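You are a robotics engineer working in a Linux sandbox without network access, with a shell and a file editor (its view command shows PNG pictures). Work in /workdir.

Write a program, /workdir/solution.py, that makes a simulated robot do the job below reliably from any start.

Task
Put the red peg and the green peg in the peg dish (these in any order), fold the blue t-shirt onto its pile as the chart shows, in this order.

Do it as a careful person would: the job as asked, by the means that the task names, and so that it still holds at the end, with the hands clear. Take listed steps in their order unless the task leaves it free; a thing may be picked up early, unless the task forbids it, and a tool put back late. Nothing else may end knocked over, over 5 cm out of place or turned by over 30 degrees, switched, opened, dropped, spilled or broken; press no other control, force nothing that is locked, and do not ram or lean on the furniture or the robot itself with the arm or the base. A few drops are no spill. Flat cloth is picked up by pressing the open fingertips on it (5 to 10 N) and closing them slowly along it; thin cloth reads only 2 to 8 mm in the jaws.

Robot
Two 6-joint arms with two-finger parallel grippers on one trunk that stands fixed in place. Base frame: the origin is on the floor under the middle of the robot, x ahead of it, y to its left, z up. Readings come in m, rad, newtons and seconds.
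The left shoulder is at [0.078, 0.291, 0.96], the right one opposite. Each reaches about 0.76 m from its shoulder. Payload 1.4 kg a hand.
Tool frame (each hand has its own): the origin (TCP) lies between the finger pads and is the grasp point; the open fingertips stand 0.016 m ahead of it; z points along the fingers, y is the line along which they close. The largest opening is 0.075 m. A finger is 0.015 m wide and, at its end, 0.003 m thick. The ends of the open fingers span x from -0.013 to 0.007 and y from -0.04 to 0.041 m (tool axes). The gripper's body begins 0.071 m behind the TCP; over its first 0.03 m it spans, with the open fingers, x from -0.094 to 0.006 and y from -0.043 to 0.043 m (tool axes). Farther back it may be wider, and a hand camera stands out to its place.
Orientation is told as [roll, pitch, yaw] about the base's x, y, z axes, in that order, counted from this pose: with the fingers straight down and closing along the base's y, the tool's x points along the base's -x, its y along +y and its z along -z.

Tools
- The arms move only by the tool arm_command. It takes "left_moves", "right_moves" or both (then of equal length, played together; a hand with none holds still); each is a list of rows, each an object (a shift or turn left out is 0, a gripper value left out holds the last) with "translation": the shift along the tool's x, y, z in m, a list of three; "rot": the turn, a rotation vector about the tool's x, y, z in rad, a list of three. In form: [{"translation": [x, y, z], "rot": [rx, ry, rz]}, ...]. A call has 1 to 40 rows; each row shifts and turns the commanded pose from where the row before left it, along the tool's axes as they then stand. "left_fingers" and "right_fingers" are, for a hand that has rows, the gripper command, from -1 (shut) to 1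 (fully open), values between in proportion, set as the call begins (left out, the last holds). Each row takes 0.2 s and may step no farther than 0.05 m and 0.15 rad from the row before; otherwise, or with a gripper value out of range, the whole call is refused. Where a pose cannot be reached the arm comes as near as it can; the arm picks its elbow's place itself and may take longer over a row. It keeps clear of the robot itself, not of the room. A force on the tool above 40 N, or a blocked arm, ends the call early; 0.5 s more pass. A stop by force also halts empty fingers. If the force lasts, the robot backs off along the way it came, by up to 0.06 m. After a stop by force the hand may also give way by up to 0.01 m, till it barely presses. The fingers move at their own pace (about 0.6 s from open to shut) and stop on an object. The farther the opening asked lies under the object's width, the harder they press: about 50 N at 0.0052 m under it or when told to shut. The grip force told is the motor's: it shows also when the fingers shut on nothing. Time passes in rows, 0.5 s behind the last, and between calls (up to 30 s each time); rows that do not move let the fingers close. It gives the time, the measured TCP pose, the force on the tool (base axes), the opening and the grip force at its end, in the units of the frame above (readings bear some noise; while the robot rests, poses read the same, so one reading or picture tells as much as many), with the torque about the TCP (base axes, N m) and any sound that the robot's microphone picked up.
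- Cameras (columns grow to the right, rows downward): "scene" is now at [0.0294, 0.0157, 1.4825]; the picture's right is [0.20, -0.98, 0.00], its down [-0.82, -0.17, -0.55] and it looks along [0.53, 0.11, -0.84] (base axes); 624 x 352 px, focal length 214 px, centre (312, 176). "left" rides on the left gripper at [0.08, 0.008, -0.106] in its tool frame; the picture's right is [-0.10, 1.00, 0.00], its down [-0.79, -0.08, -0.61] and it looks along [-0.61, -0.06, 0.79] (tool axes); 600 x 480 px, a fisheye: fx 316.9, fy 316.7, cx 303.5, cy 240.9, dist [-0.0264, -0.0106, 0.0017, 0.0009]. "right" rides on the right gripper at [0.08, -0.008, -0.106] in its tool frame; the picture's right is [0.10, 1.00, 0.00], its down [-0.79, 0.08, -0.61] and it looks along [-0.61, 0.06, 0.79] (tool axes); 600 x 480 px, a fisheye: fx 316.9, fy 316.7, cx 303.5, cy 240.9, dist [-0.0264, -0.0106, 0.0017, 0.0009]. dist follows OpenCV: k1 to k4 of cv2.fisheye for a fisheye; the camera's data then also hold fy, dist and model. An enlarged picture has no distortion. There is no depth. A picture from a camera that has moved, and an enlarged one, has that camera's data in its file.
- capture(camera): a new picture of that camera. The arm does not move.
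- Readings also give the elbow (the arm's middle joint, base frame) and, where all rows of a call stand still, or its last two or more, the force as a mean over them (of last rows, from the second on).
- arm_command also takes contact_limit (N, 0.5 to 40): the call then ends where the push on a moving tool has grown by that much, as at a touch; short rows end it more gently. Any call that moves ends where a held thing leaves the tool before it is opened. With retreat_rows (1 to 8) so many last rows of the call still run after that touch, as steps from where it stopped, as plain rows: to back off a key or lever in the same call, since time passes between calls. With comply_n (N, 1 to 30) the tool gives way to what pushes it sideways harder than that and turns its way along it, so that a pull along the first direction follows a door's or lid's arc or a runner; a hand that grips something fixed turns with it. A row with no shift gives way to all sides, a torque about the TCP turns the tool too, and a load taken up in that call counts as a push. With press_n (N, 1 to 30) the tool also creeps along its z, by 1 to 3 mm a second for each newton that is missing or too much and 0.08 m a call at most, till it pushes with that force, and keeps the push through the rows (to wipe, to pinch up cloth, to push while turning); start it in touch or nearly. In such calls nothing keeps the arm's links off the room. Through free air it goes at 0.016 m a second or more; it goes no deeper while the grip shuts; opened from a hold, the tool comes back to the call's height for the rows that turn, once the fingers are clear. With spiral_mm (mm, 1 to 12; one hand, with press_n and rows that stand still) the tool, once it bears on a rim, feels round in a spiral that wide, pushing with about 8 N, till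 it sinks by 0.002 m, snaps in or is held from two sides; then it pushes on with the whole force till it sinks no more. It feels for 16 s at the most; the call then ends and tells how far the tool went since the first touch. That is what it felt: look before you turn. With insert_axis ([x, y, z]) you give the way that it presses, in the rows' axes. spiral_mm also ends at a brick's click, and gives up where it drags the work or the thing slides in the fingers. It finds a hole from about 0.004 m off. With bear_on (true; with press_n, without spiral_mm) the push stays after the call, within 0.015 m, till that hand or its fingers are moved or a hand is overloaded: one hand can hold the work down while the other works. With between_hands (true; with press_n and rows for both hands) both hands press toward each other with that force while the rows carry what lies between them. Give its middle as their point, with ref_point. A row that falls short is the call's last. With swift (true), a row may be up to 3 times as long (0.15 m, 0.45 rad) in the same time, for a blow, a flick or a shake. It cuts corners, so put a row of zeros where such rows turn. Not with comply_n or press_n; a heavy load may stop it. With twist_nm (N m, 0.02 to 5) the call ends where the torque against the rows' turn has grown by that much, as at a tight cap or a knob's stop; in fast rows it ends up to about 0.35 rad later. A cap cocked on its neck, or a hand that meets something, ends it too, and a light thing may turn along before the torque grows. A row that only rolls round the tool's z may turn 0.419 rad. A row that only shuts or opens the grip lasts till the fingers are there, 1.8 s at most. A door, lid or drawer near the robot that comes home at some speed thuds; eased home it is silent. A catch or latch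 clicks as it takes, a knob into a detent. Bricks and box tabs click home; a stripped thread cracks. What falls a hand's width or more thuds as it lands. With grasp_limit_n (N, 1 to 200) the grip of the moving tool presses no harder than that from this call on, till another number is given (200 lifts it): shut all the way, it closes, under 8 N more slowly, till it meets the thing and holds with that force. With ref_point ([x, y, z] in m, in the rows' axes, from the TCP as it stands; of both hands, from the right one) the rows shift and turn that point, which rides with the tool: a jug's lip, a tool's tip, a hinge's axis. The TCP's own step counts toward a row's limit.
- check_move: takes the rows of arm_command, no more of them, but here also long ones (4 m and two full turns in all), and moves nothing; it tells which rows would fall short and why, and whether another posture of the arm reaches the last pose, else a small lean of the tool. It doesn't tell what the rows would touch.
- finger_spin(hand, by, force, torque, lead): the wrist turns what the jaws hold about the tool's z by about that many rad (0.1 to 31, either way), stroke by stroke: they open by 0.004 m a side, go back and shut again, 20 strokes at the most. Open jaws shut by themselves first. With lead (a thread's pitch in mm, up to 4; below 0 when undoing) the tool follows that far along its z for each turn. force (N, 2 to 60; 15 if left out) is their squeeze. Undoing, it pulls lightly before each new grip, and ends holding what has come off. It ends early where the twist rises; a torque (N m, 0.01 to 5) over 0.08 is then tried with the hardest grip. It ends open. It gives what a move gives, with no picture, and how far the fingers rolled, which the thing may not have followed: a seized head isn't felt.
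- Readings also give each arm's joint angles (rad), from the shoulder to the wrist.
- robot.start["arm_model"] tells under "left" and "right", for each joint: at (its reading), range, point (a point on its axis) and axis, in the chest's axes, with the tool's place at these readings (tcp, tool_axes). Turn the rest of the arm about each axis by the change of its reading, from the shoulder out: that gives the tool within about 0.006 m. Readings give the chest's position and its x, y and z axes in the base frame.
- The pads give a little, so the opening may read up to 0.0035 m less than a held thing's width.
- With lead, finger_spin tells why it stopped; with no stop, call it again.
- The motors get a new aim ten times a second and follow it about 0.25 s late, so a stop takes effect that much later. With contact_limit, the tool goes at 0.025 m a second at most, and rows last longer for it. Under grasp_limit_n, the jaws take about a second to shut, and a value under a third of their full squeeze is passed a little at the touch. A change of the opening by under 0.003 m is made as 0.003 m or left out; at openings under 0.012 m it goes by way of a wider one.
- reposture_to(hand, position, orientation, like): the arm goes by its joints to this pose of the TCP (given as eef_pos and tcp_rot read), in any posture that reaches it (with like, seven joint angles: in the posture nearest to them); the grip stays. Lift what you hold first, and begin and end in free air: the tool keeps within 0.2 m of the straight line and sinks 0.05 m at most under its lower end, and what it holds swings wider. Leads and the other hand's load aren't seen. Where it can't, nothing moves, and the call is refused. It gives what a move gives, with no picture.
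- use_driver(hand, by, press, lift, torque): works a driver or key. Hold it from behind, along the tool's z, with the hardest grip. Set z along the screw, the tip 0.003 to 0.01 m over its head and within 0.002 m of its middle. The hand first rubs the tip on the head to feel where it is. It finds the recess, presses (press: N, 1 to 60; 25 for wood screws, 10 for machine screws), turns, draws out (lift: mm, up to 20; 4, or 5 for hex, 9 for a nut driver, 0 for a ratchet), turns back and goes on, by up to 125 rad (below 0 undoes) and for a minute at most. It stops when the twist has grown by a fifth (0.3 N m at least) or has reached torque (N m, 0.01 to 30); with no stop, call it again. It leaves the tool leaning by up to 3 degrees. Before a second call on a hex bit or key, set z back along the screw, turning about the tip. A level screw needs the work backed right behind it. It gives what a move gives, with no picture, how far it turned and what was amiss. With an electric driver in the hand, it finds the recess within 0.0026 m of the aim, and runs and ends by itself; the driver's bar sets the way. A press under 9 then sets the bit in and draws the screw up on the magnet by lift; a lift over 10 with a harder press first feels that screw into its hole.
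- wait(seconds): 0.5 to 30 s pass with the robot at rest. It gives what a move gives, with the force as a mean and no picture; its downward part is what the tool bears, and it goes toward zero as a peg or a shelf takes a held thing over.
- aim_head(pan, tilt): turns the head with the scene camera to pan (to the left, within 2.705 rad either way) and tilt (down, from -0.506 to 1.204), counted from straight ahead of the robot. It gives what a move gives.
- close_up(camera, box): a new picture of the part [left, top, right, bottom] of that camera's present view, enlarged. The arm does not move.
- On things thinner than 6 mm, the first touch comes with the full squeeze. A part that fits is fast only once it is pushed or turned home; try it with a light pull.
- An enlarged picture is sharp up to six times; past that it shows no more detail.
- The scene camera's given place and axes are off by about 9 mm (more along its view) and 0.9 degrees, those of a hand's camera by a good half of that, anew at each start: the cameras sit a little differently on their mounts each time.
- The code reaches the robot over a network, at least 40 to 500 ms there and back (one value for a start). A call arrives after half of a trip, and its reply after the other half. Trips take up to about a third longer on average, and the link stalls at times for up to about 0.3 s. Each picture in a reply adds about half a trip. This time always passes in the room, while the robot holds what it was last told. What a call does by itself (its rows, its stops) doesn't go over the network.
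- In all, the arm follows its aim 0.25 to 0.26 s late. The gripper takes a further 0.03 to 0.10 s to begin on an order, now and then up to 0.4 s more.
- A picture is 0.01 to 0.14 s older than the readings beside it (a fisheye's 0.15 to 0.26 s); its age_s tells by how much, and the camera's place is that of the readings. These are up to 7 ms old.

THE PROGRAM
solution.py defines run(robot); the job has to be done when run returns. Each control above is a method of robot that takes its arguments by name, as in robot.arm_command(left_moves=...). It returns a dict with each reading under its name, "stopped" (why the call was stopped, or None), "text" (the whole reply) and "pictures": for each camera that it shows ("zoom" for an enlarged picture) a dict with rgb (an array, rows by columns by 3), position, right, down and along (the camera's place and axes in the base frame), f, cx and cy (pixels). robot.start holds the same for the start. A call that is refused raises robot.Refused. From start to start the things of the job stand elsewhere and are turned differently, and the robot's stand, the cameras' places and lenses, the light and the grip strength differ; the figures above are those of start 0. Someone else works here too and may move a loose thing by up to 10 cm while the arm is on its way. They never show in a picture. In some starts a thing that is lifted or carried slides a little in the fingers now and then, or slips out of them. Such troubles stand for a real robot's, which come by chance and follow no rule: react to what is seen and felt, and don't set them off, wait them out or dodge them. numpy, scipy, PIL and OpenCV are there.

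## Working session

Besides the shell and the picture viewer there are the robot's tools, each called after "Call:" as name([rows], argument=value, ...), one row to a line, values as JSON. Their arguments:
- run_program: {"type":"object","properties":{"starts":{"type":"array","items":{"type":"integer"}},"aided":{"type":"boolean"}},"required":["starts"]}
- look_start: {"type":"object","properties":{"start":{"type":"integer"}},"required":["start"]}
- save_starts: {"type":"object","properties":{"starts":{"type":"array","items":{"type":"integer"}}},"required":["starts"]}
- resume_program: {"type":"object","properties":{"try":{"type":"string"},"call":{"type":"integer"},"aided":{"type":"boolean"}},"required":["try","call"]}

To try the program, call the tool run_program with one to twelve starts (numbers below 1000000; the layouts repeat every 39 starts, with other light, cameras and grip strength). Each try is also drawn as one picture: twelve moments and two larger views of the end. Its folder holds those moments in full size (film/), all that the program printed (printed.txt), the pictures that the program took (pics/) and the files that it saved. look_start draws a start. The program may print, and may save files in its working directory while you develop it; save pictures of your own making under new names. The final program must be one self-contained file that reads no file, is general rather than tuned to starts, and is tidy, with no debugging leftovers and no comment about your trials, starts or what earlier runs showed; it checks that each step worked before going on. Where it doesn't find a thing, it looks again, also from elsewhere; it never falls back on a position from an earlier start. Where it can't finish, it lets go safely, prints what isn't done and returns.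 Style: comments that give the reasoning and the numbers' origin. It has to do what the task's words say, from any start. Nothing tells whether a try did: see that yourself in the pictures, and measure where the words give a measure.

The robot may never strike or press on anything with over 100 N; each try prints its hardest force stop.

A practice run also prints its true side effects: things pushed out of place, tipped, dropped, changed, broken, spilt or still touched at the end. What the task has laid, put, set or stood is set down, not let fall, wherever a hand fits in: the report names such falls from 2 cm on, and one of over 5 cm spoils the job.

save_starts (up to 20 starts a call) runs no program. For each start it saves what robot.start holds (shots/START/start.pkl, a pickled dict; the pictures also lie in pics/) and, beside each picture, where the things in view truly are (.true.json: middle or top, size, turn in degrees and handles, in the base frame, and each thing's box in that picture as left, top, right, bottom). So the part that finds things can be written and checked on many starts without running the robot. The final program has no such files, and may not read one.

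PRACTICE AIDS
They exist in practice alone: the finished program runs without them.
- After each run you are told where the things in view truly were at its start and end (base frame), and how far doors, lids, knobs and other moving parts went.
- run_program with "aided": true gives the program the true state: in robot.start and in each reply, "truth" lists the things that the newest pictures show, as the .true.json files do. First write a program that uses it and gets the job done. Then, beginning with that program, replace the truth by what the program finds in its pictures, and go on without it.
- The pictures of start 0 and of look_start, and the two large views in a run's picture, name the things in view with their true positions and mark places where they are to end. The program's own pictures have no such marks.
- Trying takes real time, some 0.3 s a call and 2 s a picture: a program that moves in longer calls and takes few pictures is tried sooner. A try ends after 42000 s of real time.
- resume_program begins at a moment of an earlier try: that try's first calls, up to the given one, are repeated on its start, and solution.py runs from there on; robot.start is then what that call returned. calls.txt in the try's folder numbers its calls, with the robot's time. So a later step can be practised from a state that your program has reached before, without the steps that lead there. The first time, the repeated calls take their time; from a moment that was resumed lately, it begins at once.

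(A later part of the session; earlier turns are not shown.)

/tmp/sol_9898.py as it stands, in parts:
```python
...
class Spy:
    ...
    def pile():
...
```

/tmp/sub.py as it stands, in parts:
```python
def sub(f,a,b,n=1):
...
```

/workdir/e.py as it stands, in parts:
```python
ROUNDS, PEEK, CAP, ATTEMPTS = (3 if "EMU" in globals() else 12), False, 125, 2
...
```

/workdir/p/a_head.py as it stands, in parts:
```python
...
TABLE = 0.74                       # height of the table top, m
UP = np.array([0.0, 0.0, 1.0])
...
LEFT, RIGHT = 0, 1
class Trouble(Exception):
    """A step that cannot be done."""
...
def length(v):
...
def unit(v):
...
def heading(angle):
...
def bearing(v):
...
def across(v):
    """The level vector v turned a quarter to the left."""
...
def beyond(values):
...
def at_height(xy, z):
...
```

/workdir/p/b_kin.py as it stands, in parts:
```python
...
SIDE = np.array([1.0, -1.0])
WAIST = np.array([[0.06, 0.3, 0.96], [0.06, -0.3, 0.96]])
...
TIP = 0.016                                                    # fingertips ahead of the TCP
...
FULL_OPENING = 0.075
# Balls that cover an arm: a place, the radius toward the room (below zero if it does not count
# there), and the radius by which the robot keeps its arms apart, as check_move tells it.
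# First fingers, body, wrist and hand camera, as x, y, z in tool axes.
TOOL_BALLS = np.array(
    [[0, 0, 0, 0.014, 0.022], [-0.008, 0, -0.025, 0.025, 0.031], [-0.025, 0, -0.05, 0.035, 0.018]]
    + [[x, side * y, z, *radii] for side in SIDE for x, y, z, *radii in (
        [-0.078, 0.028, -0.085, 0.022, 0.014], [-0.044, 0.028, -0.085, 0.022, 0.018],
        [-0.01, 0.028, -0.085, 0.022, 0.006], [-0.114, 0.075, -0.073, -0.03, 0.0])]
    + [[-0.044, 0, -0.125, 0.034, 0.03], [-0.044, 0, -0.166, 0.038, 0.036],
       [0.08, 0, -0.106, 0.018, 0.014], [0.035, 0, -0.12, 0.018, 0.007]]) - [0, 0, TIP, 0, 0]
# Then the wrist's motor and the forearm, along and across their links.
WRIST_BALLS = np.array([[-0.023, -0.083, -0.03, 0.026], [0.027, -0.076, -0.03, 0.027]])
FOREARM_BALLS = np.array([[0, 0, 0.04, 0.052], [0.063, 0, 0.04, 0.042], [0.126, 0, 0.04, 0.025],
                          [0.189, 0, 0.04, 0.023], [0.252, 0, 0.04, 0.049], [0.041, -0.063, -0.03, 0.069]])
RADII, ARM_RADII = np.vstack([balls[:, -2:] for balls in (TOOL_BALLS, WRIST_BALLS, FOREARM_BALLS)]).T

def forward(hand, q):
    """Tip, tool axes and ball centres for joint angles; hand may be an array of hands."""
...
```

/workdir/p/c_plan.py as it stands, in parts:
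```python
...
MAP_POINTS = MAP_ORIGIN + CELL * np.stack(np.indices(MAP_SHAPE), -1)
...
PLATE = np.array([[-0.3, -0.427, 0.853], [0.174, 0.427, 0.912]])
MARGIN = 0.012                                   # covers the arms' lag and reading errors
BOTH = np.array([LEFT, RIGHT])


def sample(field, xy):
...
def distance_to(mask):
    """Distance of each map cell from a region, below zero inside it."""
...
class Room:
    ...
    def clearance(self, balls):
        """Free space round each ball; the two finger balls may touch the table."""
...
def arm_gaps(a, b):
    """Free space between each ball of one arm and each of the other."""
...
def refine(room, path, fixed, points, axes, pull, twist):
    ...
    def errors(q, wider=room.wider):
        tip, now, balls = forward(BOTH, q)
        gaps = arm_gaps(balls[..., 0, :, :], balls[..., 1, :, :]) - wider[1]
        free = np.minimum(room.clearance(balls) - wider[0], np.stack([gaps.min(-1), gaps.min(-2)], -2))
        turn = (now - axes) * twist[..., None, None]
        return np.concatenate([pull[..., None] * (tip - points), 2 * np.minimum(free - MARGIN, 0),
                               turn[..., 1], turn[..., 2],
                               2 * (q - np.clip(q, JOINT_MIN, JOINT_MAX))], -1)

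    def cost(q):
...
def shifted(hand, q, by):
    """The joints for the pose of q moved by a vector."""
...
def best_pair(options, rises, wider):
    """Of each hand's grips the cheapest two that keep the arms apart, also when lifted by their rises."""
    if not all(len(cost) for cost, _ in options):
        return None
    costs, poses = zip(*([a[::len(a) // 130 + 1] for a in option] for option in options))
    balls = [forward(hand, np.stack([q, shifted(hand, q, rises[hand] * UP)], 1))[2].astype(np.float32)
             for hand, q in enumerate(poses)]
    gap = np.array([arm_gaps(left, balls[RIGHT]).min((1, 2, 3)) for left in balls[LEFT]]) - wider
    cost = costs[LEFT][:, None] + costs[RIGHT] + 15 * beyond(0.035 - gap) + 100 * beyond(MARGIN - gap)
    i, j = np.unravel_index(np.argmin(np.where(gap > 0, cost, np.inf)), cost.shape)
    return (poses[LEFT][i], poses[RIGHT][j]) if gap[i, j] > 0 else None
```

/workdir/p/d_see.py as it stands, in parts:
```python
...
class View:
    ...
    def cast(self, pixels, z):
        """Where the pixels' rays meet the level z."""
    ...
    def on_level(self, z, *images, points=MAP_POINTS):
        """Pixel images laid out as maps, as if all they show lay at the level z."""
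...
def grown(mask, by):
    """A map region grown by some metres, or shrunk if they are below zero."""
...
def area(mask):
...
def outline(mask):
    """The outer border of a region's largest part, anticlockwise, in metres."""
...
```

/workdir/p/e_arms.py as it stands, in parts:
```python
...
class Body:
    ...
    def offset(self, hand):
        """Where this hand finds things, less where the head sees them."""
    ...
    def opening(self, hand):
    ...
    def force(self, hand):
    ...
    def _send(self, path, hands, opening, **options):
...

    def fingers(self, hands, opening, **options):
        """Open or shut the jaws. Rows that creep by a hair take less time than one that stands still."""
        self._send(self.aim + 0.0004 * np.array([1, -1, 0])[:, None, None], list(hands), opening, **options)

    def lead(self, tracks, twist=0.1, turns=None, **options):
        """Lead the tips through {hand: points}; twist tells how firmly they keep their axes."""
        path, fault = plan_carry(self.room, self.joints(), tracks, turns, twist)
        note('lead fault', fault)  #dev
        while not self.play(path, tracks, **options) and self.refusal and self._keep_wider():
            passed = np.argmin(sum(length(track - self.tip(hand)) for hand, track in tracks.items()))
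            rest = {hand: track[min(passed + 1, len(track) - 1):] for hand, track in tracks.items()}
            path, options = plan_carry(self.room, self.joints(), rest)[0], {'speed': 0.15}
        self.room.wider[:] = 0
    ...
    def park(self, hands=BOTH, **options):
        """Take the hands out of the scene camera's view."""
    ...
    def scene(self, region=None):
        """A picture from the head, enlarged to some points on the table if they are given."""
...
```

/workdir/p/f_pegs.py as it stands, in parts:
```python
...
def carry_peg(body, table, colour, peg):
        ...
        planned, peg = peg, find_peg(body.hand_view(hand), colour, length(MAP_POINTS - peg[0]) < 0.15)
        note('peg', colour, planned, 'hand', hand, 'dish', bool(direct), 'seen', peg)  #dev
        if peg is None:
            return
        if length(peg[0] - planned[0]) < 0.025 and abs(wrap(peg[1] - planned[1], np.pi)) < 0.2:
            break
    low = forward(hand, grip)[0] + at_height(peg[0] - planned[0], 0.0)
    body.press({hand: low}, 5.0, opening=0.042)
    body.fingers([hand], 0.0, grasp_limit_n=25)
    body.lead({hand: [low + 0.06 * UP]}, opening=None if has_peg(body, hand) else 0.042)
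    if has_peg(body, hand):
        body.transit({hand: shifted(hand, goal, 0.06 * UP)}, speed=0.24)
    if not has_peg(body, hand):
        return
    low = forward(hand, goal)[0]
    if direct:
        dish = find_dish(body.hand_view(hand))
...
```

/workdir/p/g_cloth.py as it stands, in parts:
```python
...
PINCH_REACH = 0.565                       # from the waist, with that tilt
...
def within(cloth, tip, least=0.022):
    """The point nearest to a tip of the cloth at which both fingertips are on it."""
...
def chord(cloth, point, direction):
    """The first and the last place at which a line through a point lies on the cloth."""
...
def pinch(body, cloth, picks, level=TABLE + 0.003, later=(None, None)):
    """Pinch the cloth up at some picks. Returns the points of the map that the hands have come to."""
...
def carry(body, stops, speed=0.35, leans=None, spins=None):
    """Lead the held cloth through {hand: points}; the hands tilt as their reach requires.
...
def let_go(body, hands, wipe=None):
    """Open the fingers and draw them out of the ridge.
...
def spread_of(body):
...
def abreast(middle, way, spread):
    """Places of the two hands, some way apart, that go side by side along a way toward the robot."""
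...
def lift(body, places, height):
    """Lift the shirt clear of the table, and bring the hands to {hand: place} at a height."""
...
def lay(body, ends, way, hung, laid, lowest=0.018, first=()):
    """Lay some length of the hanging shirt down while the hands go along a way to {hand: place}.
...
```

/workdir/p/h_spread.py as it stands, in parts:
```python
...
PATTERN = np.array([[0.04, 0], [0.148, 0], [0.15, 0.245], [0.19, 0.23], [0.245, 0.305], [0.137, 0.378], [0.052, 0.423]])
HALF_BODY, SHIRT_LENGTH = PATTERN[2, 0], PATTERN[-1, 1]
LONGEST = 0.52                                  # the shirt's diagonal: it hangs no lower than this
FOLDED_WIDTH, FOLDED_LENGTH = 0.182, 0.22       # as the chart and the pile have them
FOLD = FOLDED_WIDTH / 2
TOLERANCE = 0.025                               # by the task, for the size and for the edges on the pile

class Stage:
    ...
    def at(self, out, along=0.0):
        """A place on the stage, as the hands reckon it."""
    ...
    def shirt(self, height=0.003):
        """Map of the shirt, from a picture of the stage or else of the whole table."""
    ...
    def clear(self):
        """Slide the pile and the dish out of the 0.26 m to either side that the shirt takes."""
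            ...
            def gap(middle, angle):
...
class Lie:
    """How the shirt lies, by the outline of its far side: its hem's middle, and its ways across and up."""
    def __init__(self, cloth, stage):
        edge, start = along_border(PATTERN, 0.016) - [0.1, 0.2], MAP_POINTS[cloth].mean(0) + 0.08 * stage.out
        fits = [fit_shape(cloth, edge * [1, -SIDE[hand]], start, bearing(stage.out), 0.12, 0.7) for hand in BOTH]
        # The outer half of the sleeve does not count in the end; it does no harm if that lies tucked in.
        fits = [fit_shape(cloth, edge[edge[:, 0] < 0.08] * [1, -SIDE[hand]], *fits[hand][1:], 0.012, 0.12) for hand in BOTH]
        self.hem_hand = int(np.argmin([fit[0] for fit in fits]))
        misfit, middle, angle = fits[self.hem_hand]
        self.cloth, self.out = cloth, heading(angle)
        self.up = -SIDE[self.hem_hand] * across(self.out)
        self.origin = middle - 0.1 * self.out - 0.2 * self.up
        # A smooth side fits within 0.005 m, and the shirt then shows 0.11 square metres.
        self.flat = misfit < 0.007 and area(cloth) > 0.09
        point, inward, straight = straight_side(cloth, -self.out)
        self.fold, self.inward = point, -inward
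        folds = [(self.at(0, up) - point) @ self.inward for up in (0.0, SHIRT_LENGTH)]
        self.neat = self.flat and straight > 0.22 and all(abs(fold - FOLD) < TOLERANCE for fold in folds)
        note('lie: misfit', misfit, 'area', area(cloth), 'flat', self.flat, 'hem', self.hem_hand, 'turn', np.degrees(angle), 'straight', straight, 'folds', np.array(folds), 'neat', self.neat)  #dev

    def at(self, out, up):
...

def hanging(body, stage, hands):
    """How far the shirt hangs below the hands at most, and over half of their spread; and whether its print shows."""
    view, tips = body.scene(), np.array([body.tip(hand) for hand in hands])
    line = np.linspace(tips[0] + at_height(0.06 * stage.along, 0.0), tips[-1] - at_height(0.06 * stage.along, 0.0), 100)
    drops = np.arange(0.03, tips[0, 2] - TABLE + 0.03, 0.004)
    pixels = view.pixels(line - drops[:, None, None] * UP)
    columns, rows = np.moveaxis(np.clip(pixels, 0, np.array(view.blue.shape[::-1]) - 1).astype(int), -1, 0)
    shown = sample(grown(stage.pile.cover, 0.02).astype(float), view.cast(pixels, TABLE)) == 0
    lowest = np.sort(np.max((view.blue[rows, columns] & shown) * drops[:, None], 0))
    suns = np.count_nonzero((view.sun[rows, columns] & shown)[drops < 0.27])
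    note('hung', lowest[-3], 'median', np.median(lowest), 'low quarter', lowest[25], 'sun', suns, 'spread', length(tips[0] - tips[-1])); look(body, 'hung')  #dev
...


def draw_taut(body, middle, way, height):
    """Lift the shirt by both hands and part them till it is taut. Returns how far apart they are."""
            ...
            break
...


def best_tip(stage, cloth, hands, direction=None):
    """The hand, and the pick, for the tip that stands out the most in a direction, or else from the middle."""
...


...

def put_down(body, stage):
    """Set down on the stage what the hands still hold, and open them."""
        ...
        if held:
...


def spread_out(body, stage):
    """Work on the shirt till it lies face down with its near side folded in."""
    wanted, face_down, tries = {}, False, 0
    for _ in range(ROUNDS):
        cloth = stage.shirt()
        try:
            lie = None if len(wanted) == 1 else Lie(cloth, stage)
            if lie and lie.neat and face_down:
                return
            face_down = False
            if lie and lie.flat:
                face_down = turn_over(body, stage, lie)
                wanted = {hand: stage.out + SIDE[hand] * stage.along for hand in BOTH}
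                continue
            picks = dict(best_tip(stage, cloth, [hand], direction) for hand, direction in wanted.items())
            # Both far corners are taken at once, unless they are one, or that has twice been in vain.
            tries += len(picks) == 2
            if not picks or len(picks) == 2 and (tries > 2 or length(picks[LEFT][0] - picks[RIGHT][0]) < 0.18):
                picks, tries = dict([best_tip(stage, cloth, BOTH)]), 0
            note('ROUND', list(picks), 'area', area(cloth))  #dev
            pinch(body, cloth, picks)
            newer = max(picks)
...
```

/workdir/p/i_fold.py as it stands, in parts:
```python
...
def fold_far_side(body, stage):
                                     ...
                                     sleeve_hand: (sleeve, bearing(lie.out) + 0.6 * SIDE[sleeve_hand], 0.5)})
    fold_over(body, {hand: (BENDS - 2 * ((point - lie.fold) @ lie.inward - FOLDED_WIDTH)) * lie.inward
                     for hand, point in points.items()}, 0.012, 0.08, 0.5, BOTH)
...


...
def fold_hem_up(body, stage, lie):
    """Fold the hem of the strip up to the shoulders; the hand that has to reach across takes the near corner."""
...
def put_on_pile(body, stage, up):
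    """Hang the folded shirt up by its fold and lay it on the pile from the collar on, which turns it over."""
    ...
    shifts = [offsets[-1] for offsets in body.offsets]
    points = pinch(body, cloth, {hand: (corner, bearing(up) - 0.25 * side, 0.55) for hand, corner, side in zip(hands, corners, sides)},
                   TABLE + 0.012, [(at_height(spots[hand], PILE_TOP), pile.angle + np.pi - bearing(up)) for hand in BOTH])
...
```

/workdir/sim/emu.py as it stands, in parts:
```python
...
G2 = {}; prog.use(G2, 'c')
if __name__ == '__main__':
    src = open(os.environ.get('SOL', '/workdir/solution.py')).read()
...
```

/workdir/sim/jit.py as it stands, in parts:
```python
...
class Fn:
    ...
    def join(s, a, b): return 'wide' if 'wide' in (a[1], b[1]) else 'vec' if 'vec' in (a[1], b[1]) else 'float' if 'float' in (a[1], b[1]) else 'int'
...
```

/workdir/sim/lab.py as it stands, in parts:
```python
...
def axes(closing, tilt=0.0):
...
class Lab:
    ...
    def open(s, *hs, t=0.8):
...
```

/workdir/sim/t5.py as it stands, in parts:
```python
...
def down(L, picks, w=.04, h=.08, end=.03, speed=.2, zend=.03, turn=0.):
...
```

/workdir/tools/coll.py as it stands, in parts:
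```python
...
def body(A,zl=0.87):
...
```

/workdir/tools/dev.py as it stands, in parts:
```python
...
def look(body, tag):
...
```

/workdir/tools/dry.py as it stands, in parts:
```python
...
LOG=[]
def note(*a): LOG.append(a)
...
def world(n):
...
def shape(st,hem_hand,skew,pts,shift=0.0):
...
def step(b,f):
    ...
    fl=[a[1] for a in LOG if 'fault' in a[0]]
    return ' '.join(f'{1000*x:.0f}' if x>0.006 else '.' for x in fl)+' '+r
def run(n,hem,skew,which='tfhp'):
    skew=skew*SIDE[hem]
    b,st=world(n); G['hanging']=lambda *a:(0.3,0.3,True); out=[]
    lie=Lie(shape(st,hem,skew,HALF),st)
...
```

```bash
cd /workdir; cp -r p /tmp/p_028; cat > /tmp/e1.py <<'EOF'
from sub import sub
# arm model
sub('p/b_kin.py','''# Balls that cover an arm: a place, the radius toward the room (below zero if it does not count
# there), and the radius by which the robot keeps its arms apart, as check_move tells it.
# First fingers, body, wrist and hand camera, as x, y, z in tool axes.
TOOL_BALLS = np.array(
    [[0, 0, 0, 0.014, 0.022], [-0.008, 0, -0.025, 0.025, 0.031], [-0.025, 0, -0.05, 0.035, 0.018]]
    + [[x, side * y, z, *radii] for side in SIDE for x, y, z, *radii in (
        [-0.078, 0.028, -0.085, 0.022, 0.014], [-0.044, 0.028, -0.085, 0.022, 0.018],
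        [-0.01, 0.028, -0.085, 0.022, 0.006], [-0.114, 0.075, -0.073, -0.03, 0.0])]
    + [[-0.044, 0, -0.125, 0.034, 0.03], [-0.044, 0, -0.166, 0.038, 0.036],
       [0.08, 0, -0.106, 0.018, 0.014], [0.035, 0, -0.12, 0.018, 0.007]]) - [0, 0, TIP, 0, 0]
# Then the wrist's motor and the forearm, along and across their links.
WRIST_BALLS = np.array([[-0.023, -0.083, -0.03, 0.026], [0.027, -0.076, -0.03, 0.027]])
FOREARM_BALLS = np.array([[0, 0, 0.04, 0.052], [0.063, 0, 0.04, 0.042], [0.126, 0, 0.04, 0.025],
                          [0.189, 0, 0.04, 0.023], [0.252, 0, 0.04, 0.049], [0.041, -0.063, -0.03, 0.069]])
''','''# Balls that cover an arm: a place, the radius toward the room (below zero if it does not count
# there), and that toward the other arm, which also covers what check_move keeps apart.
# First fingers, body, wrist and hand camera, as x, y, z in tool axes.
TOOL_BALLS = np.array(
    [[0, 0, 0, 0.014, 0.022], [-0.008, 0, -0.025, 0.025, 0.031], [-0.025, 0, -0.05, 0.035, 0.032]]
    + [[x, side * y, z, *radii] for side in SIDE for x, y, z, *radii in (
        [-0.078, 0.028, -0.085, 0.022, 0.022], [-0.044, 0.028, -0.085, 0.022, 0.022],
        [-0.01, 0.028, -0.085, 0.022, 0.022], [-0.114, 0.075, -0.073, -0.03, -0.008])]
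    + [[-0.044, 0, -0.125, 0.034, 0.034], [-0.044, 0, -0.166, 0.038, 0.038],
       [0.08, 0, -0.106, 0.018, 0.022], [0.035, 0, -0.12, 0.018, 0.018]]) - [0, 0, TIP, 0, 0]
# Then the wrist's motor and the forearm, along and across their links.
WRIST_BALLS = np.array([[-0.023, -0.083, -0.03, 0.028], [0.027, -0.076, -0.03, 0.028]])
FOREARM_BALLS = np.array([[0, 0, 0.04, 0.052], [0.063, 0, 0.04, 0.042], [0.126, 0, 0.04, 0.036],
                          [0.189, 0, 0.04, 0.036], [0.252, 0, 0.04, 0.049], [0.041, -0.063, -0.03, 0.069]])
''')
sub('p/c_plan.py','''MARGIN = 0.012                                   # covers the arms' lag and reading errors
''','''MARGIN = 0.012                                   # covers the arms' lag and reading errors
ROOMY = 0.045                                    # the clearance that is kept where it costs little
''')
sub('p/c_plan.py','''        return np.concatenate([pull[..., None] * (tip - points), 2 * np.minimum(free - MARGIN, 0),
''','''        return np.concatenate([pull[..., None] * (tip - points),
                               -2 * beyond(MARGIN - free) - 0.15 * beyond(ROOMY - free),
''')
sub('p/c_plan.py','''    """Of each hand's grips the cheapest two that keep the arms apart, also when lifted by their rises."""''',
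'''    """Of each hand's grips the cheapest two that keep the arms apart.

    That also holds when they are lifted by their rises, and when either hand trails the other upward.
    """''')
sub('p/c_plan.py','''    balls = [forward(hand, np.stack([q, shifted(hand, q, rises[hand] * UP)], 1))[2].astype(np.float32)
             for hand, q in enumerate(poses)]
''','''    shares = ([0, 1, 0.4, 0], [0, 1, 0, 0.4])
    balls = [forward(hand, np.stack([shifted(hand, q, share * rises[hand] * UP) for share in shares[hand]], 1))[2]
             .astype(np.float32) for hand, q in enumerate(poses)]
''')
sub('p/c_plan.py','15 * beyond(0.035 - gap) + 100 * beyond(MARGIN - gap)','15 * beyond(ROOMY - gap) + 100 * beyond(2 * MARGIN - gap)')
sub('p/c_plan.py','''    return (poses[LEFT][i]''','''    note('pair gap', gap[i, j] + wider, 'cost', cost[i, j])  #dev
    return (poses[LEFT][i]''')
# pegs
sub('p/e_arms.py','''    def fingers(self, hands, opening, **options):
        """Open or shut the jaws. Rows that creep by a hair take less time than one that stands still."""
        self._send(self.aim + 0.0004 * np.array([1, -1, 0])[:, None, None], list(hands), opening, **options)
''','''    def fingers(self, hands, opening, **options):
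        """Open or shut the jaws. Rows that creep by a hair take less time than one that stands still."""
        self._send(self.aim + 0.0004 * np.array([1, -1, 0])[:, None, None], list(hands), opening, **options)

    def grasp(self, hand, force):
        """Shut the jaws with a limited force. They are slow at that, so wait till they rest."""
        for _ in range(4):
            before = self.opening(hand)
            self._send(self.aim[None], [hand], 0.0, grasp_limit_n=force)
            if abs(self.opening(hand) - before) < 0.002:
                break
''')
sub('p/f_pegs.py',"body.fingers([hand], 0.0, grasp_limit_n=25)","body.grasp(hand, 25)")
EOF
PYTHONPATH=/tmp python /tmp/e1.py
cat > /tmp/new_h.py <<'EOF'
s=open('/workdir/p/h_spread.py').read()
head=s[:s.index('def hanging(')]
put_down=s[s.index('def put_down('):s.index('def spread_out(')]
draw=s[s.index('def draw_taut('):s.index('def best_tip(')]
mid='''def hanging(body, stage):
    """How far the shirt hangs below the two hands at most, and at the median; and whether its print shows."""
    view, tips = body.scene(), np.array([body.tip(hand) for hand in BOTH])
    line = np.linspace(tips[0] + at_height(0.06 * stage.along, 0.0), tips[1] - at_height(0.06 * stage.along, 0.0), 100)
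    drops = np.arange(0.03, tips[0, 2] - TABLE + 0.03, 0.004)
    pixels = view.pixels(line - drops[:, None, None] * UP)
    columns, rows = np.moveaxis(np.clip(pixels, 0, np.array(view.blue.shape[::-1]) - 1).astype(int), -1, 0)
    shown = sample(grown(stage.pile.cover, 0.02).astype(float), view.cast(pixels, TABLE)) == 0
    lowest = np.sort(np.max((view.blue[rows, columns] & shown) * drops[:, None], 0))
    suns = np.count_nonzero((view.sun[rows, columns] & shown)[drops < 0.27])
    note('hung', lowest[-3], 'median', np.median(lowest), 'low quarter', lowest[25], 'sun', suns, 'spread', length(tips[0] - tips[-1])); look(body, 'hung')  #dev
    return lowest[-3], np.median(lowest), suns > 15


'''+draw+'''def from_tip(stage, cloth, hands, direction=None):
    """The cloth's outline from the tip on that stands out the most in a direction, or else from the middle."""
    border, middle = outline(grown(grown(cloth, -0.007), 0.007)), MAP_POINTS[cloth].mean(0)
    reach = length(border[:, None] - WAIST[hands, :2])
    worth = (length(border - middle) if direction is None else (border - middle) @ unit(direction))
    worth -= 2 * (beyond(reach.min(1) - PINCH_REACH - 0.01) + beyond(0.02 - sample(stage.table.depth, border))
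                  + beyond(0.27 - border[:, 0]))
    return np.roll(border, -np.argmax(ndimage.uniform_filter1d(worth, 5, mode='wrap')), 0)


def pick_at(cloth, tip):
    point = within(cloth, tip)
    return point, bearing(across(tip - point)), np.pi / 2


def take_tip(body, stage, direction):
    """Pinch one tip of the lying shirt. Returns the hand that has it."""
    cloth = stage.shirt()
    tip = from_tip(stage, cloth, BOTH, direction)[0]
    hand = int(np.argmin(length(tip - WAIST[:, :2])))
    pinch(body, cloth, {hand: pick_at(cloth, tip)})
    return hand


def take_lowest(body, stage, holder):
    """Hang the shirt from one hand, draw its lowest end out on the table, and pinch that with the other."""
    way, other = SIDE[holder] * stage.along, 1 - holder
    end = stage.at(0.02) + 0.25 * way
    lift(body, {holder: end - 0.44 * way}, LONGEST - 0.01)
    lay(body, {holder: end}, way, 0.46, 0.44, 0.07)
    cloth = stage.shirt()
    pinch(body, cloth, {other: pick_at(cloth, from_tip(stage, cloth, [other], -way)[0])})
    return other


def lay_doubled(body, stage, holder, spread):
    """Lay down the shirt that hangs by opposite corners, with its lowest tips out, and let go of one of them."""
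    side, other = SIDE[holder], 1 - holder
    ends = abreast(stage.at(-0.1, side * min(0.15 - spread / 2, 0)), -stage.out, spread)
    lay(body, ends, -stage.out, 0.285, np.clip(0.62 - stage.middle[0], 0.16, 0.285), 0.08)
    # The hand that keeps its grip leans out of the head's view of the cloth.
    carry(body, {other: [at_height(stage.at(-0.07, -side * min(spread / 2, 0.17)), TABLE + 0.03)],
                 holder: [at_height(ends[holder], TABLE + 0.08)]}, leans=[0.6 * side * stage.along], spins=(0, 0))
    let_go(body, [other])
    body.park([other])


def take_neighbour(body, stage, holder):
    """Pinch the corner next to the held one, which is the farthest tip on that hand's side.

    Table shows on the line from a sleeve to the hem. Then the shoulder is taken instead, which
    lies 0.155 m farther round; by its sleeve the shirt would hang too long to be laid down.
    """
    side, other, cloth = SIDE[holder], 1 - holder, stage.shirt()
    border = from_tip(stage, cloth, [other], stage.out + 0.3 * side * stage.along)
    tip, way = border[0], unit(body.tip(holder)[:2] - border[0])
    beside = (tip + np.linspace(0.08, 0.15, 8)[:, None, None] * way
              + np.linspace(0.015, 0.035, 5)[:, None] * side * across(way))
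    light = stage.view.on_level(TABLE, stage.view.light, points=beside)[0]
    bare = np.mean((sample(cloth.astype(float), beside) < 0.5) & (light > np.log(70)))
    note('ROUND neighbour bare', bare, 'tip', tip)  #dev
    if bare > 0.25:
        border = border[::-int(side)]
        tip = border[np.argmax(length(border - tip) > 0.155)]
    pinch(body, cloth, {other: pick_at(cloth, tip)})
    return other


def take_far_end(body, stage, holder, spread):
    """Lay down sideways the shirt that hangs by one end, and pinch the other end of the holder's side."""
    side, other = SIDE[holder], 1 - holder
    way = heading(bearing(side * stage.along) + 0.15 * side)
    inward, end = side * across(way), stage.at(0.12, 0.23 * side)
    # Each stop is a distance from the end, one toward the robot, and a height. The nearer hand
    # comes down half way, since farther on it would be under the other arm.
    stops = {holder: [(0.4, 0, 0.44), (0.4, 0, 0.395), (0.375, 0, 0.355), (0.2, 0, 0.25), (0.02, 0, 0.07)]}
    stops[other] = [(back, spread, height) for back, _, height in stops[holder][:-1]] + [(0.17, 0.75 * spread, 0.03)]
    carry(body, {hand: [at_height(end - back * way + near * inward, TABLE + height) for back, near, height in stops[hand]]
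                 for hand in BOTH}, speed=0.3)
    let_go(body, [other])
    body.park([other])
    cloth = stage.shirt()
    tip = chord(cloth, body.tip(holder)[:2] - body.offset(holder) + 0.03 * inward, way)[0]
    pinch(body, cloth, {other: (within(cloth, tip + 0.022 * way, 0.0), bearing(inward), np.pi / 2)})
    return other


def lay_toward(body, stage, ends, out, hung):
    """Lay the hanging shirt down toward the robot, till the hands are at {hand: place}, and let it go.

    A sleeve hangs up to 0.1 m lower than the body, curled toward the robot, and is brushed out over
    the table first, from as far out as the chart allows. The body is drawn 0.03 m, which smooths it.
    Returns whether the print went down.
    """
    far = min(0.385, *(sample(distance_to(stage.table.chart), end + 0.25 * out) + 0.235 for end in ends.values()))
    lift(body, {hand: end + far * out for hand, end in ends.items()}, hung + 0.12)
    face_down, laid = hanging(body, stage)[2], min(hung + 0.03, far - 0.025)
    lay(body, ends, -out, hung, laid, first=[(far - 0.01, hung + 0.08), (laid + 0.015, hung + 0.055)])
    look(body, 'laid')  #dev
    let_go(body, BOTH)
    body.park()
    return face_down


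def open_up(body, stage, direction):
    """Pass the shirt from corner to corner till it hangs by one of its sides, and lay it down.

    What hangs lowest is a corner, and the hand with the older grip goes for it. How the shirt
    hangs between two hands tells what they hold: by PATTERN, its median drop is under 0.22 m
    from a diagonal, 0.25 to 0.34 m from a side, and more from an end. Of the ends, the hem is
    0.26 m wide between the pinches, and the sleeves over 0.36 m.
    """
    newer = take_lowest(body, stage, take_tip(body, stage, direction))
    for _ in range(5):
        spread = draw_taut(body, stage.at(0.16), -stage.out, 0.48)
        deepest, median, _ = hanging(body, stage)
        ends = abreast(stage.at(-0.085), -stage.out, spread)
        note('ROUND', 'diagonal' if median < 0.235 else 'side' if median < 0.345 else 'end' if spread < 0.31 else 'sleeves', 'newer', newer)  #dev
        if median < 0.235:
            lay_doubled(body, stage, newer, spread)
            if deepest < 0.22:
                break                   # a pinch has caught two parts of the shirt
            newer = take_neighbour(body, stage, newer)
        elif median < 0.345:
            lay_toward(body, stage, ends, stage.out, 0.26)
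            break
        elif spread < 0.31:
            newer = take_far_end(body, stage, newer, spread)
        else:
            lay_toward(body, stage, ends, stage.out, 0.33)
            cloth = stage.shirt()
            pinch(body, cloth, {hand: pick_at(cloth, from_tip(stage, cloth, [hand], stage.out + SIDE[hand] * stage.along)[0])
                                for hand in BOTH})
    put_down(body, stage)


def turn_over(body, stage, lie):
    """Lift the shirt by the line on which its far side is to be folded, and lay it down toward the robot.

    That turns it over, with that side and its sleeve folded in on top. Returns whether it then
    lies face down.
    """
    line = FOLD - 0.015                 # the ridge in the fingers falls outward when it is let go
    hem, shoulder = chord(lie.cloth, lie.at(line, 0.2), lie.up)
    hem = chord(lie.cloth, hem + 0.018 * lie.up, lie.out)[1] - (HALF_BODY - line + 0.004) * lie.out
    pinch(body, lie.cloth, {lie.hem_hand: (hem, bearing(lie.out), 0.4),
                            1 - lie.hem_hand: (shoulder - 0.022 * lie.up, bearing(lie.out), 0.4)})
    # The shoulders need the most reach later on, so it is laid as far toward the hem's side as
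    # leaves the near hem corner within reach of the other hand.
    shifts = SIDE[lie.hem_hand] * np.linspace(-0.06, 0.03, 10)
    corners = stage.at(-0.075, shifts[:, None] + 0.18 * SIDE[lie.hem_hand])
    shift = shifts[np.argmin(np.abs(length(corners - WAIST[1 - lie.hem_hand, :2]) - 0.56))]
    # The shoulders lie a little farther out, which leaves both hands room there when the hem comes up.
    out = heading(bearing(stage.out) + 0.07 * SIDE[lie.hem_hand])
    ends = abreast(stage.at(0.008 - FOLD, shift), -out, spread_of(body) + 0.012)
    return lay_toward(body, stage, ends, out, HALF_BODY + line + 0.006)


'''
tail='''def spread_out(body, stage):
    """Work on the shirt till it lies face down with its near side folded in."""
    face_down, turns = False, 0
    for count in range(ROUNDS):
        lie = Lie(stage.shirt(), stage)
        if lie.neat and face_down:
            return
        face_down, turns = False, turns + 1 if lie.flat and turns < 4 else 0
        try:
            if turns:
                face_down = turn_over(body, stage, lie)
            else:
                # Of a shirt that has been laid down, the farthest tip is a free one.
                open_up(body, stage, stage.out if count else None)
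        except Slip as slip:
            note('SLIP', slip)  #dev
            put_down(body, stage)
    raise Trouble('the shirt could not be spread out')


'''
open('/workdir/p/h_spread.py','w').write(head+mid+put_down+tail)
from sub import sub
sub('p/h_spread.py','''FOLDED_WIDTH, FOLDED_LENGTH = 0.182, 0.22       # as the chart and the pile have them
FOLD = FOLDED_WIDTH / 2
''','''FOLDED_WIDTH, FOLDED_LENGTH = 0.18, 0.22        # as the chart and the pile have them
FOLD = FOLDED_WIDTH / 2 - 0.004                 # soft folds bulge, so they are made a little tight
''')
sub('p/h_spread.py',"self.flat = misfit < 0.007 and area(cloth) > 0.09","self.flat = misfit < 0.008 and area(cloth) > 0.085")
sub('p/i_fold.py',"@ lie.inward - FOLDED_WIDTH)) * lie.inward","@ lie.inward - 2 * FOLD + 0.004)) * lie.inward")
sub('p/i_fold.py',"bearing(up) - 0.25 * side, 0.55)","bearing(up) - 0.15 * side, 0.8)")
EOF
PYTHONPATH=/tmp python /tmp/new_h.py; ./build.sh; sed -i "s/G\['hanging'\]=lambda \*a:(0.3,0.3,True)/G['hanging']=lambda *a:(0.3,0.3,True)/" tools/dry.py
python - <<'EOF'
import re
s=open('/workdir/tools/dry.py').read()
s=s.replace("""    return ' '.join(f'{1000*x:.0f}' if x>0.006 else '.' for x in fl)+' '+r""","""    gp=[a[1] for a in LOG if a[0]=='pair gap']; hv=[(round(a[4]),round(a[6],2)) for a in LOG if a[0]=='hover']
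    mg=min((arm_gaps(*np.moveaxis(forward(BOTH,p)[2],1,0)).min() for p in b.paths),default=0); b.paths.clear()
    return ' '.join(f'{1000*x:.0f}' if x>0.009 else '.' for x in fl)+' gap '+' '.join(f'{1000*x:.0f}' for x in gp)+f' min {1000*mg:.0f} '+str(hv[-2:])+r""")
open('/workdir/tools/dry.py','w').write(s)
EOF
time python tools/dry.py hp "(0.07,)" 19 12 24 5 9 13
```

```text
19 x 0.38 y 0.00 a -0.0 hem 0 skew 0.07: . . . . . gap 26 min 12 [(122, np.float64(0.45)), (53, np.float64(0.15))] | . . . . 11 14 . gap 39 23 min 23 [(81, np.float64(0.37)), (37, np.float64(0.3))] | [(array([ 0.405, -0.34 ]), np.float64(-7.081688194767061), 0.08881794279010671)]
19 x 0.38 y 0.00 a -0.0 hem 1 skew -0.07: . . . . . gap 26 min 12 [(58, np.float64(0.45)), (127, np.float64(0.15))] | . . . . . 12 . gap 26 21 min 12 [(-107, np.float64(0.23)), (57, np.float64(0.22))] | [(array([ 0.405, -0.18 ]), np.float64(-7.081688194767061), 0.014140815280171304)]
12 x 0.38 y 0.00 a -0.0 hem 0 skew 0.07: . . . . . gap 26 min 12 [(122, np.float64(0.45)), (53, np.float64(0.15))] | . . . . . . . gap 38 21 min 21 [(87, np.float64(0.45)), (37, np.float64(0.22))] | [(array([ 0.402, -0.323]), np.float64(6.999999999999997), 0.0756656215876772)]
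12 x 0.38 y 0.00 a -0.0 hem 1 skew -0.07: . . . . . gap 26 min 12 [(58, np.float64(0.45)), (127, np.float64(0.15))] | . . . 25 . . . gap 27 26 min 9 [(-114, np.float64(0.22)), (51, np.float64(0.3))] | [(array([ 0.412, -0.153]), np.float64(6.999999999999997), 0.0014999999999999987)]
24 x 0.40 y 0.00 a -0.0 hem 0 skew 0.07: . . . . . gap 22 min 12 [(112, np.float64(0.45)), (53, np.float64(0.15))] | . . . . . 13 . gap 38 20 min 20 [(55, np.float64(0.45)), (37, np.float64(0.0))] | [(array([ 0.399, -0.33 ]), np.float64(4.91831180523293), 0.0844288307262216)]
24 x 0.40 y 0.00 a -0.0 hem 1 skew -0.07: . . . . . gap 22 min 12 [(68, np.float64(0.45)), (127, np.float64(0.15))] | . . . . . . . gap 27 27 min 12 [(-100, np.float64(0.3)), (51, np.float64(0.37))] | [(array([ 0.459, -0.16 ]), np.float64(4.91831180523293), 0.008223277807866846)]
5 x 0.38 y 0.00 a -0.0 hem 0 skew 0.07: . . . . . gap 26 min 12 [(122, np.float64(0.45)), (53, np.float64(0.15))] | . . . . . . . gap 38 21 min 21 [(87, np.float64(0.45)), (37, np.float64(0.22))] | [(array([ 0.403, -0.328]), np.float64(7.540844097383523), 0.06956150093448664)]
5 x 0.38 y 0.00 a -0.0 hem 1 skew -0.07: . . . . . gap 26 min 12 [(58, np.float64(0.45)), (127, np.float64(0.15))] | . . . 17 . . . gap 34 28 min 12 [(-100, np.float64(0.3)), (51, np.float64(0.23))] | [(array([ 0.413, -0.208]), np.float64(13.270422048691758), 0.007688910531638182)]
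9 x 0.38 y 0.02 a -0.0 hem 0 skew 0.07: . . . . . gap 26 min 12 [(122, np.float64(0.45)), (53, np.float64(0.15))] | . . . . 10 . . gap 39 19 min 19 [(68, np.float64(0.45)), (37, np.float64(0.0))] | [(array([ 0.406, -0.32 ]), np.float64(-4.08168819476707), 0.07180484321732962)]
9 x 0.38 y 0.02 a -0.0 hem 1 skew -0.07: . . . . . gap 23 min 11 [(55, np.float64(0.45)), (124, np.float64(0.15))] | . . . 12 . . . gap 26 31 min 12 [(-106, np.float64(0.3)), (51, np.float64(0.22))] | [(array([ 0.406, -0.19 ]), np.float64(-4.08168819476707), 0.007710169943749476)]
13 x 0.38 y 0.00 a -0.0 hem 0 skew 0.07: . . . . . gap 26 min 12 [(122, np.float64(0.45)), (53, np.float64(0.15))] | . . . . . 14 . gap 53 23 min 19 [(74, np.float64(0.45)), (37, np.float64(0.22))] | [(array([ 0.404, -0.319]), np.float64(6.72957795130822), 0.07278682476650908)]
13 x 0.38 y 0.00 a -0.0 hem 1 skew -0.07: . . . . . gap 26 min 12 [(58, np.float64(0.45)), (127, np.float64(0.15))] | . . . . . . . gap 24 26 min 12 [(-114, np.float64(0.22)), (57, np.float64(0.3))] | [(array([ 0.424, -0.189]), np.float64(0.9999999999999887), 0.0004999999999999949)]
real	0m10.127s
user	0m17.013s
sys	0m0.418s
```

```bash
cd /workdir; cat > /tmp/d2.py <<'EOF'
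import sys; sys.path.insert(0,'/workdir/tools'); import dry; from dry import *
np.set_printoptions(precision=2,suppress=True,linewidth=200)
names=['tip','fing','fbase']+[f'{n}{s}' for s in '+-' for n in ('bodyback','bodymid','bodyfront','wing')]+['w1','w2','cam','camarm','wm1','wm2','f0','f1','f2','f3','f4','elb']
def show(b):
    for k,p in enumerate(b.paths):
        g=arm_gaps(*np.moveaxis(forward(BOTH,p)[2],1,0)); s,i,j=np.unravel_index(np.argmin(g),g.shape); t,ax,_=forward(BOTH,p[s])
        fr=b.room.clearance(forward(BOTH,p)[2]); s2,h2,i2=np.unravel_index(np.argmin(fr),fr.shape)
        print(k,f'step {s}/{len(p)} gap {g.min()*1000:.0f}',names[i],names[j],t.ravel(),'tilt',np.arccos(-ax[:,2,2]),'roll',p[s,:,5], f'room {fr.min()*1000:.0f}',h2,names[i2],s2)
    b.paths.clear()
if __name__=='__main__':
  for hem in (0,1):
    b,st=world(int(sys.argv[1])); b.refusal=''; G['hanging']=lambda *a:(0.3,0.3,True); skew=0.07*SIDE[hem]
    lie=Lie(shape(st,hem,skew,HALF),st)
    st.cloth=shape(st,hem,skew,STRIP); fold_hem_up(b,st,lie); print('hem fold',hem); show(b)
    st.cloth=shape(st,hem,skew,PACK); put_on_pile(b,st,lie.up); print('pile'); show(b)
EOF
python /tmp/d2.py 19
```

```text
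hem fold 0
0 step 12/14 gap 24 f2 wm1 [0.46 0.22 0.85 0.32 0.18 0.83] tilt [0.24 0.48] roll [-0.41  0.44] room 3 1 cam 13
1 step 1/4 gap 27 cam bodyback+ [0.45 0.21 0.77 0.31 0.2  0.77] tilt [0.15 0.45] roll [-0.4   0.51] room 3 1 cam 0
2 step 24/25 gap 12 cam bodyback- [ 0.48 -0.11  0.76  0.32 -0.13  0.77] tilt [0.31 0.5 ] roll [1.08 0.06] room 12 1 cam 14
3 step 0/6 gap 12 cam bodyback- [ 0.48 -0.11  0.76  0.32 -0.13  0.77] tilt [0.31 0.5 ] roll [1.08 0.06] room 18 1 cam 0
4 step 0/14 gap 22 cam fbase [ 0.5  -0.17  0.81  0.34 -0.2   0.82] tilt [0.55 0.56] roll [ 1.18 -0.19] room 32 1 cam 0
pile
0 step 13/14 gap 39 bodyback- cam [ 0.32 -0.25  0.82  0.3  -0.4   0.82] tilt [0.6  0.12] roll [-0.34  1.25] room 13 1 tip 13
1 step 13/14 gap 23 wm1 elb [ 0.32 -0.    0.82  0.46  0.    0.82] tilt [0.37 0.3 ] roll [0.72 1.36] room 7 0 cam 13
2 step 0/4 gap 23 wm1 elb [ 0.32 -0.    0.82  0.46  0.    0.82] tilt [0.37 0.3 ] roll [0.72 1.36] room 7 0 cam 0
3 step 0/13 gap 36 wing+ cam [ 0.32 -0.    0.75  0.47  0.    0.75] tilt [0.37 0.31] roll [0.72 1.36] room 13 0 cam 0
4 step 17/21 gap 42 wing+ cam [ 0.33 -0.25  0.81  0.32 -0.41  0.81] tilt [0.54 0.34] roll [-0.84  1.98] room -11 0 tip 20
5 step 4/6 gap 43 wing+ camarm [ 0.28 -0.24  0.81  0.28 -0.38  0.81] tilt [0.5  0.06] roll [-0.72  1.99] room -11 0 tip 0
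6 step 1/14 gap 42 wing+ cam [ 0.3  -0.22  0.86  0.28 -0.39  0.86] tilt [0.54 0.03] roll [-0.72  1.83] room 13 1 bodyback- 0
hem fold 1
0 step 12/14 gap 24 wm1 f2 [ 0.32 -0.18  0.83  0.46 -0.22  0.85] tilt [0.48 0.24] roll [ 0.44 -0.41] room 3 0 cam 13
1 step 1/4 gap 27 bodyback- cam [ 0.31 -0.2   0.77  0.45 -0.21  0.77] tilt [0.45 0.15] roll [ 0.51 -0.4 ] room 3 0 cam 0
2 step 14/25 gap 12 bodyback+ cam [ 0.31 -0.02  0.86  0.47 -0.03  0.85] tilt [0.61 0.06] roll [0.25 0.87] room 12 0 cam 14
3 step 4/6 gap 16 bodyback+ cam [0.34 0.19 0.78 0.5  0.17 0.77] tilt [0.62 0.49] roll [-0.22  1.63] room 22 0 cam 0
4 step 0/14 gap 17 bodyback+ cam [0.34 0.19 0.82 0.5  0.17 0.81] tilt [0.65 0.5 ] roll [-0.22  1.63] room 28 0 cam 0
pile
0 step 13/14 gap 27 bodyback+ cam [ 0.32 -0.09  0.82  0.3  -0.24  0.82] tilt [0.36 0.24] roll [-0.71  1.57] room 13 1 tip 13
1 step 13/14 gap 21 f1 wm1 [ 0.46 -0.    0.82  0.32  0.    0.82] tilt [0.22 0.23] roll [ 0.07 -1.77] room 13 1 tip 0
2 step 0/4 gap 21 f1 wm1 [ 0.46 -0.    0.82  0.32  0.    0.82] tilt [0.22 0.23] roll [ 0.07 -1.77] room 18 1 bodyback+ 0
3 step 11/13 gap 24 cam wing- [ 0.54 -0.04  1.02  0.46 -0.18  1.02] tilt [0.68 0.48] roll [ 0.9 -2. ] room 20 1 bodyback+ 2
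4 step 9/21 gap 12 cam bodyback- [ 0.48 -0.11  0.94  0.46 -0.27  0.94] tilt [0.41 0.19] roll [ 1.64 -2.  ] room -14 0 tip 20
5 step 0/6 gap 12 cam bodyback- [ 0.32 -0.09  0.79  0.31 -0.25  0.8 ] tilt [0.62 0.28] roll [ 1.93 -2.  ] room -14 0 tip 0
6 step 0/14 gap 23 cam bodyback- [ 0.28 -0.07  0.85  0.27 -0.24  0.85] tilt [0.44 0.18] roll [ 1.97 -1.92] room 12 0 cam 0
```

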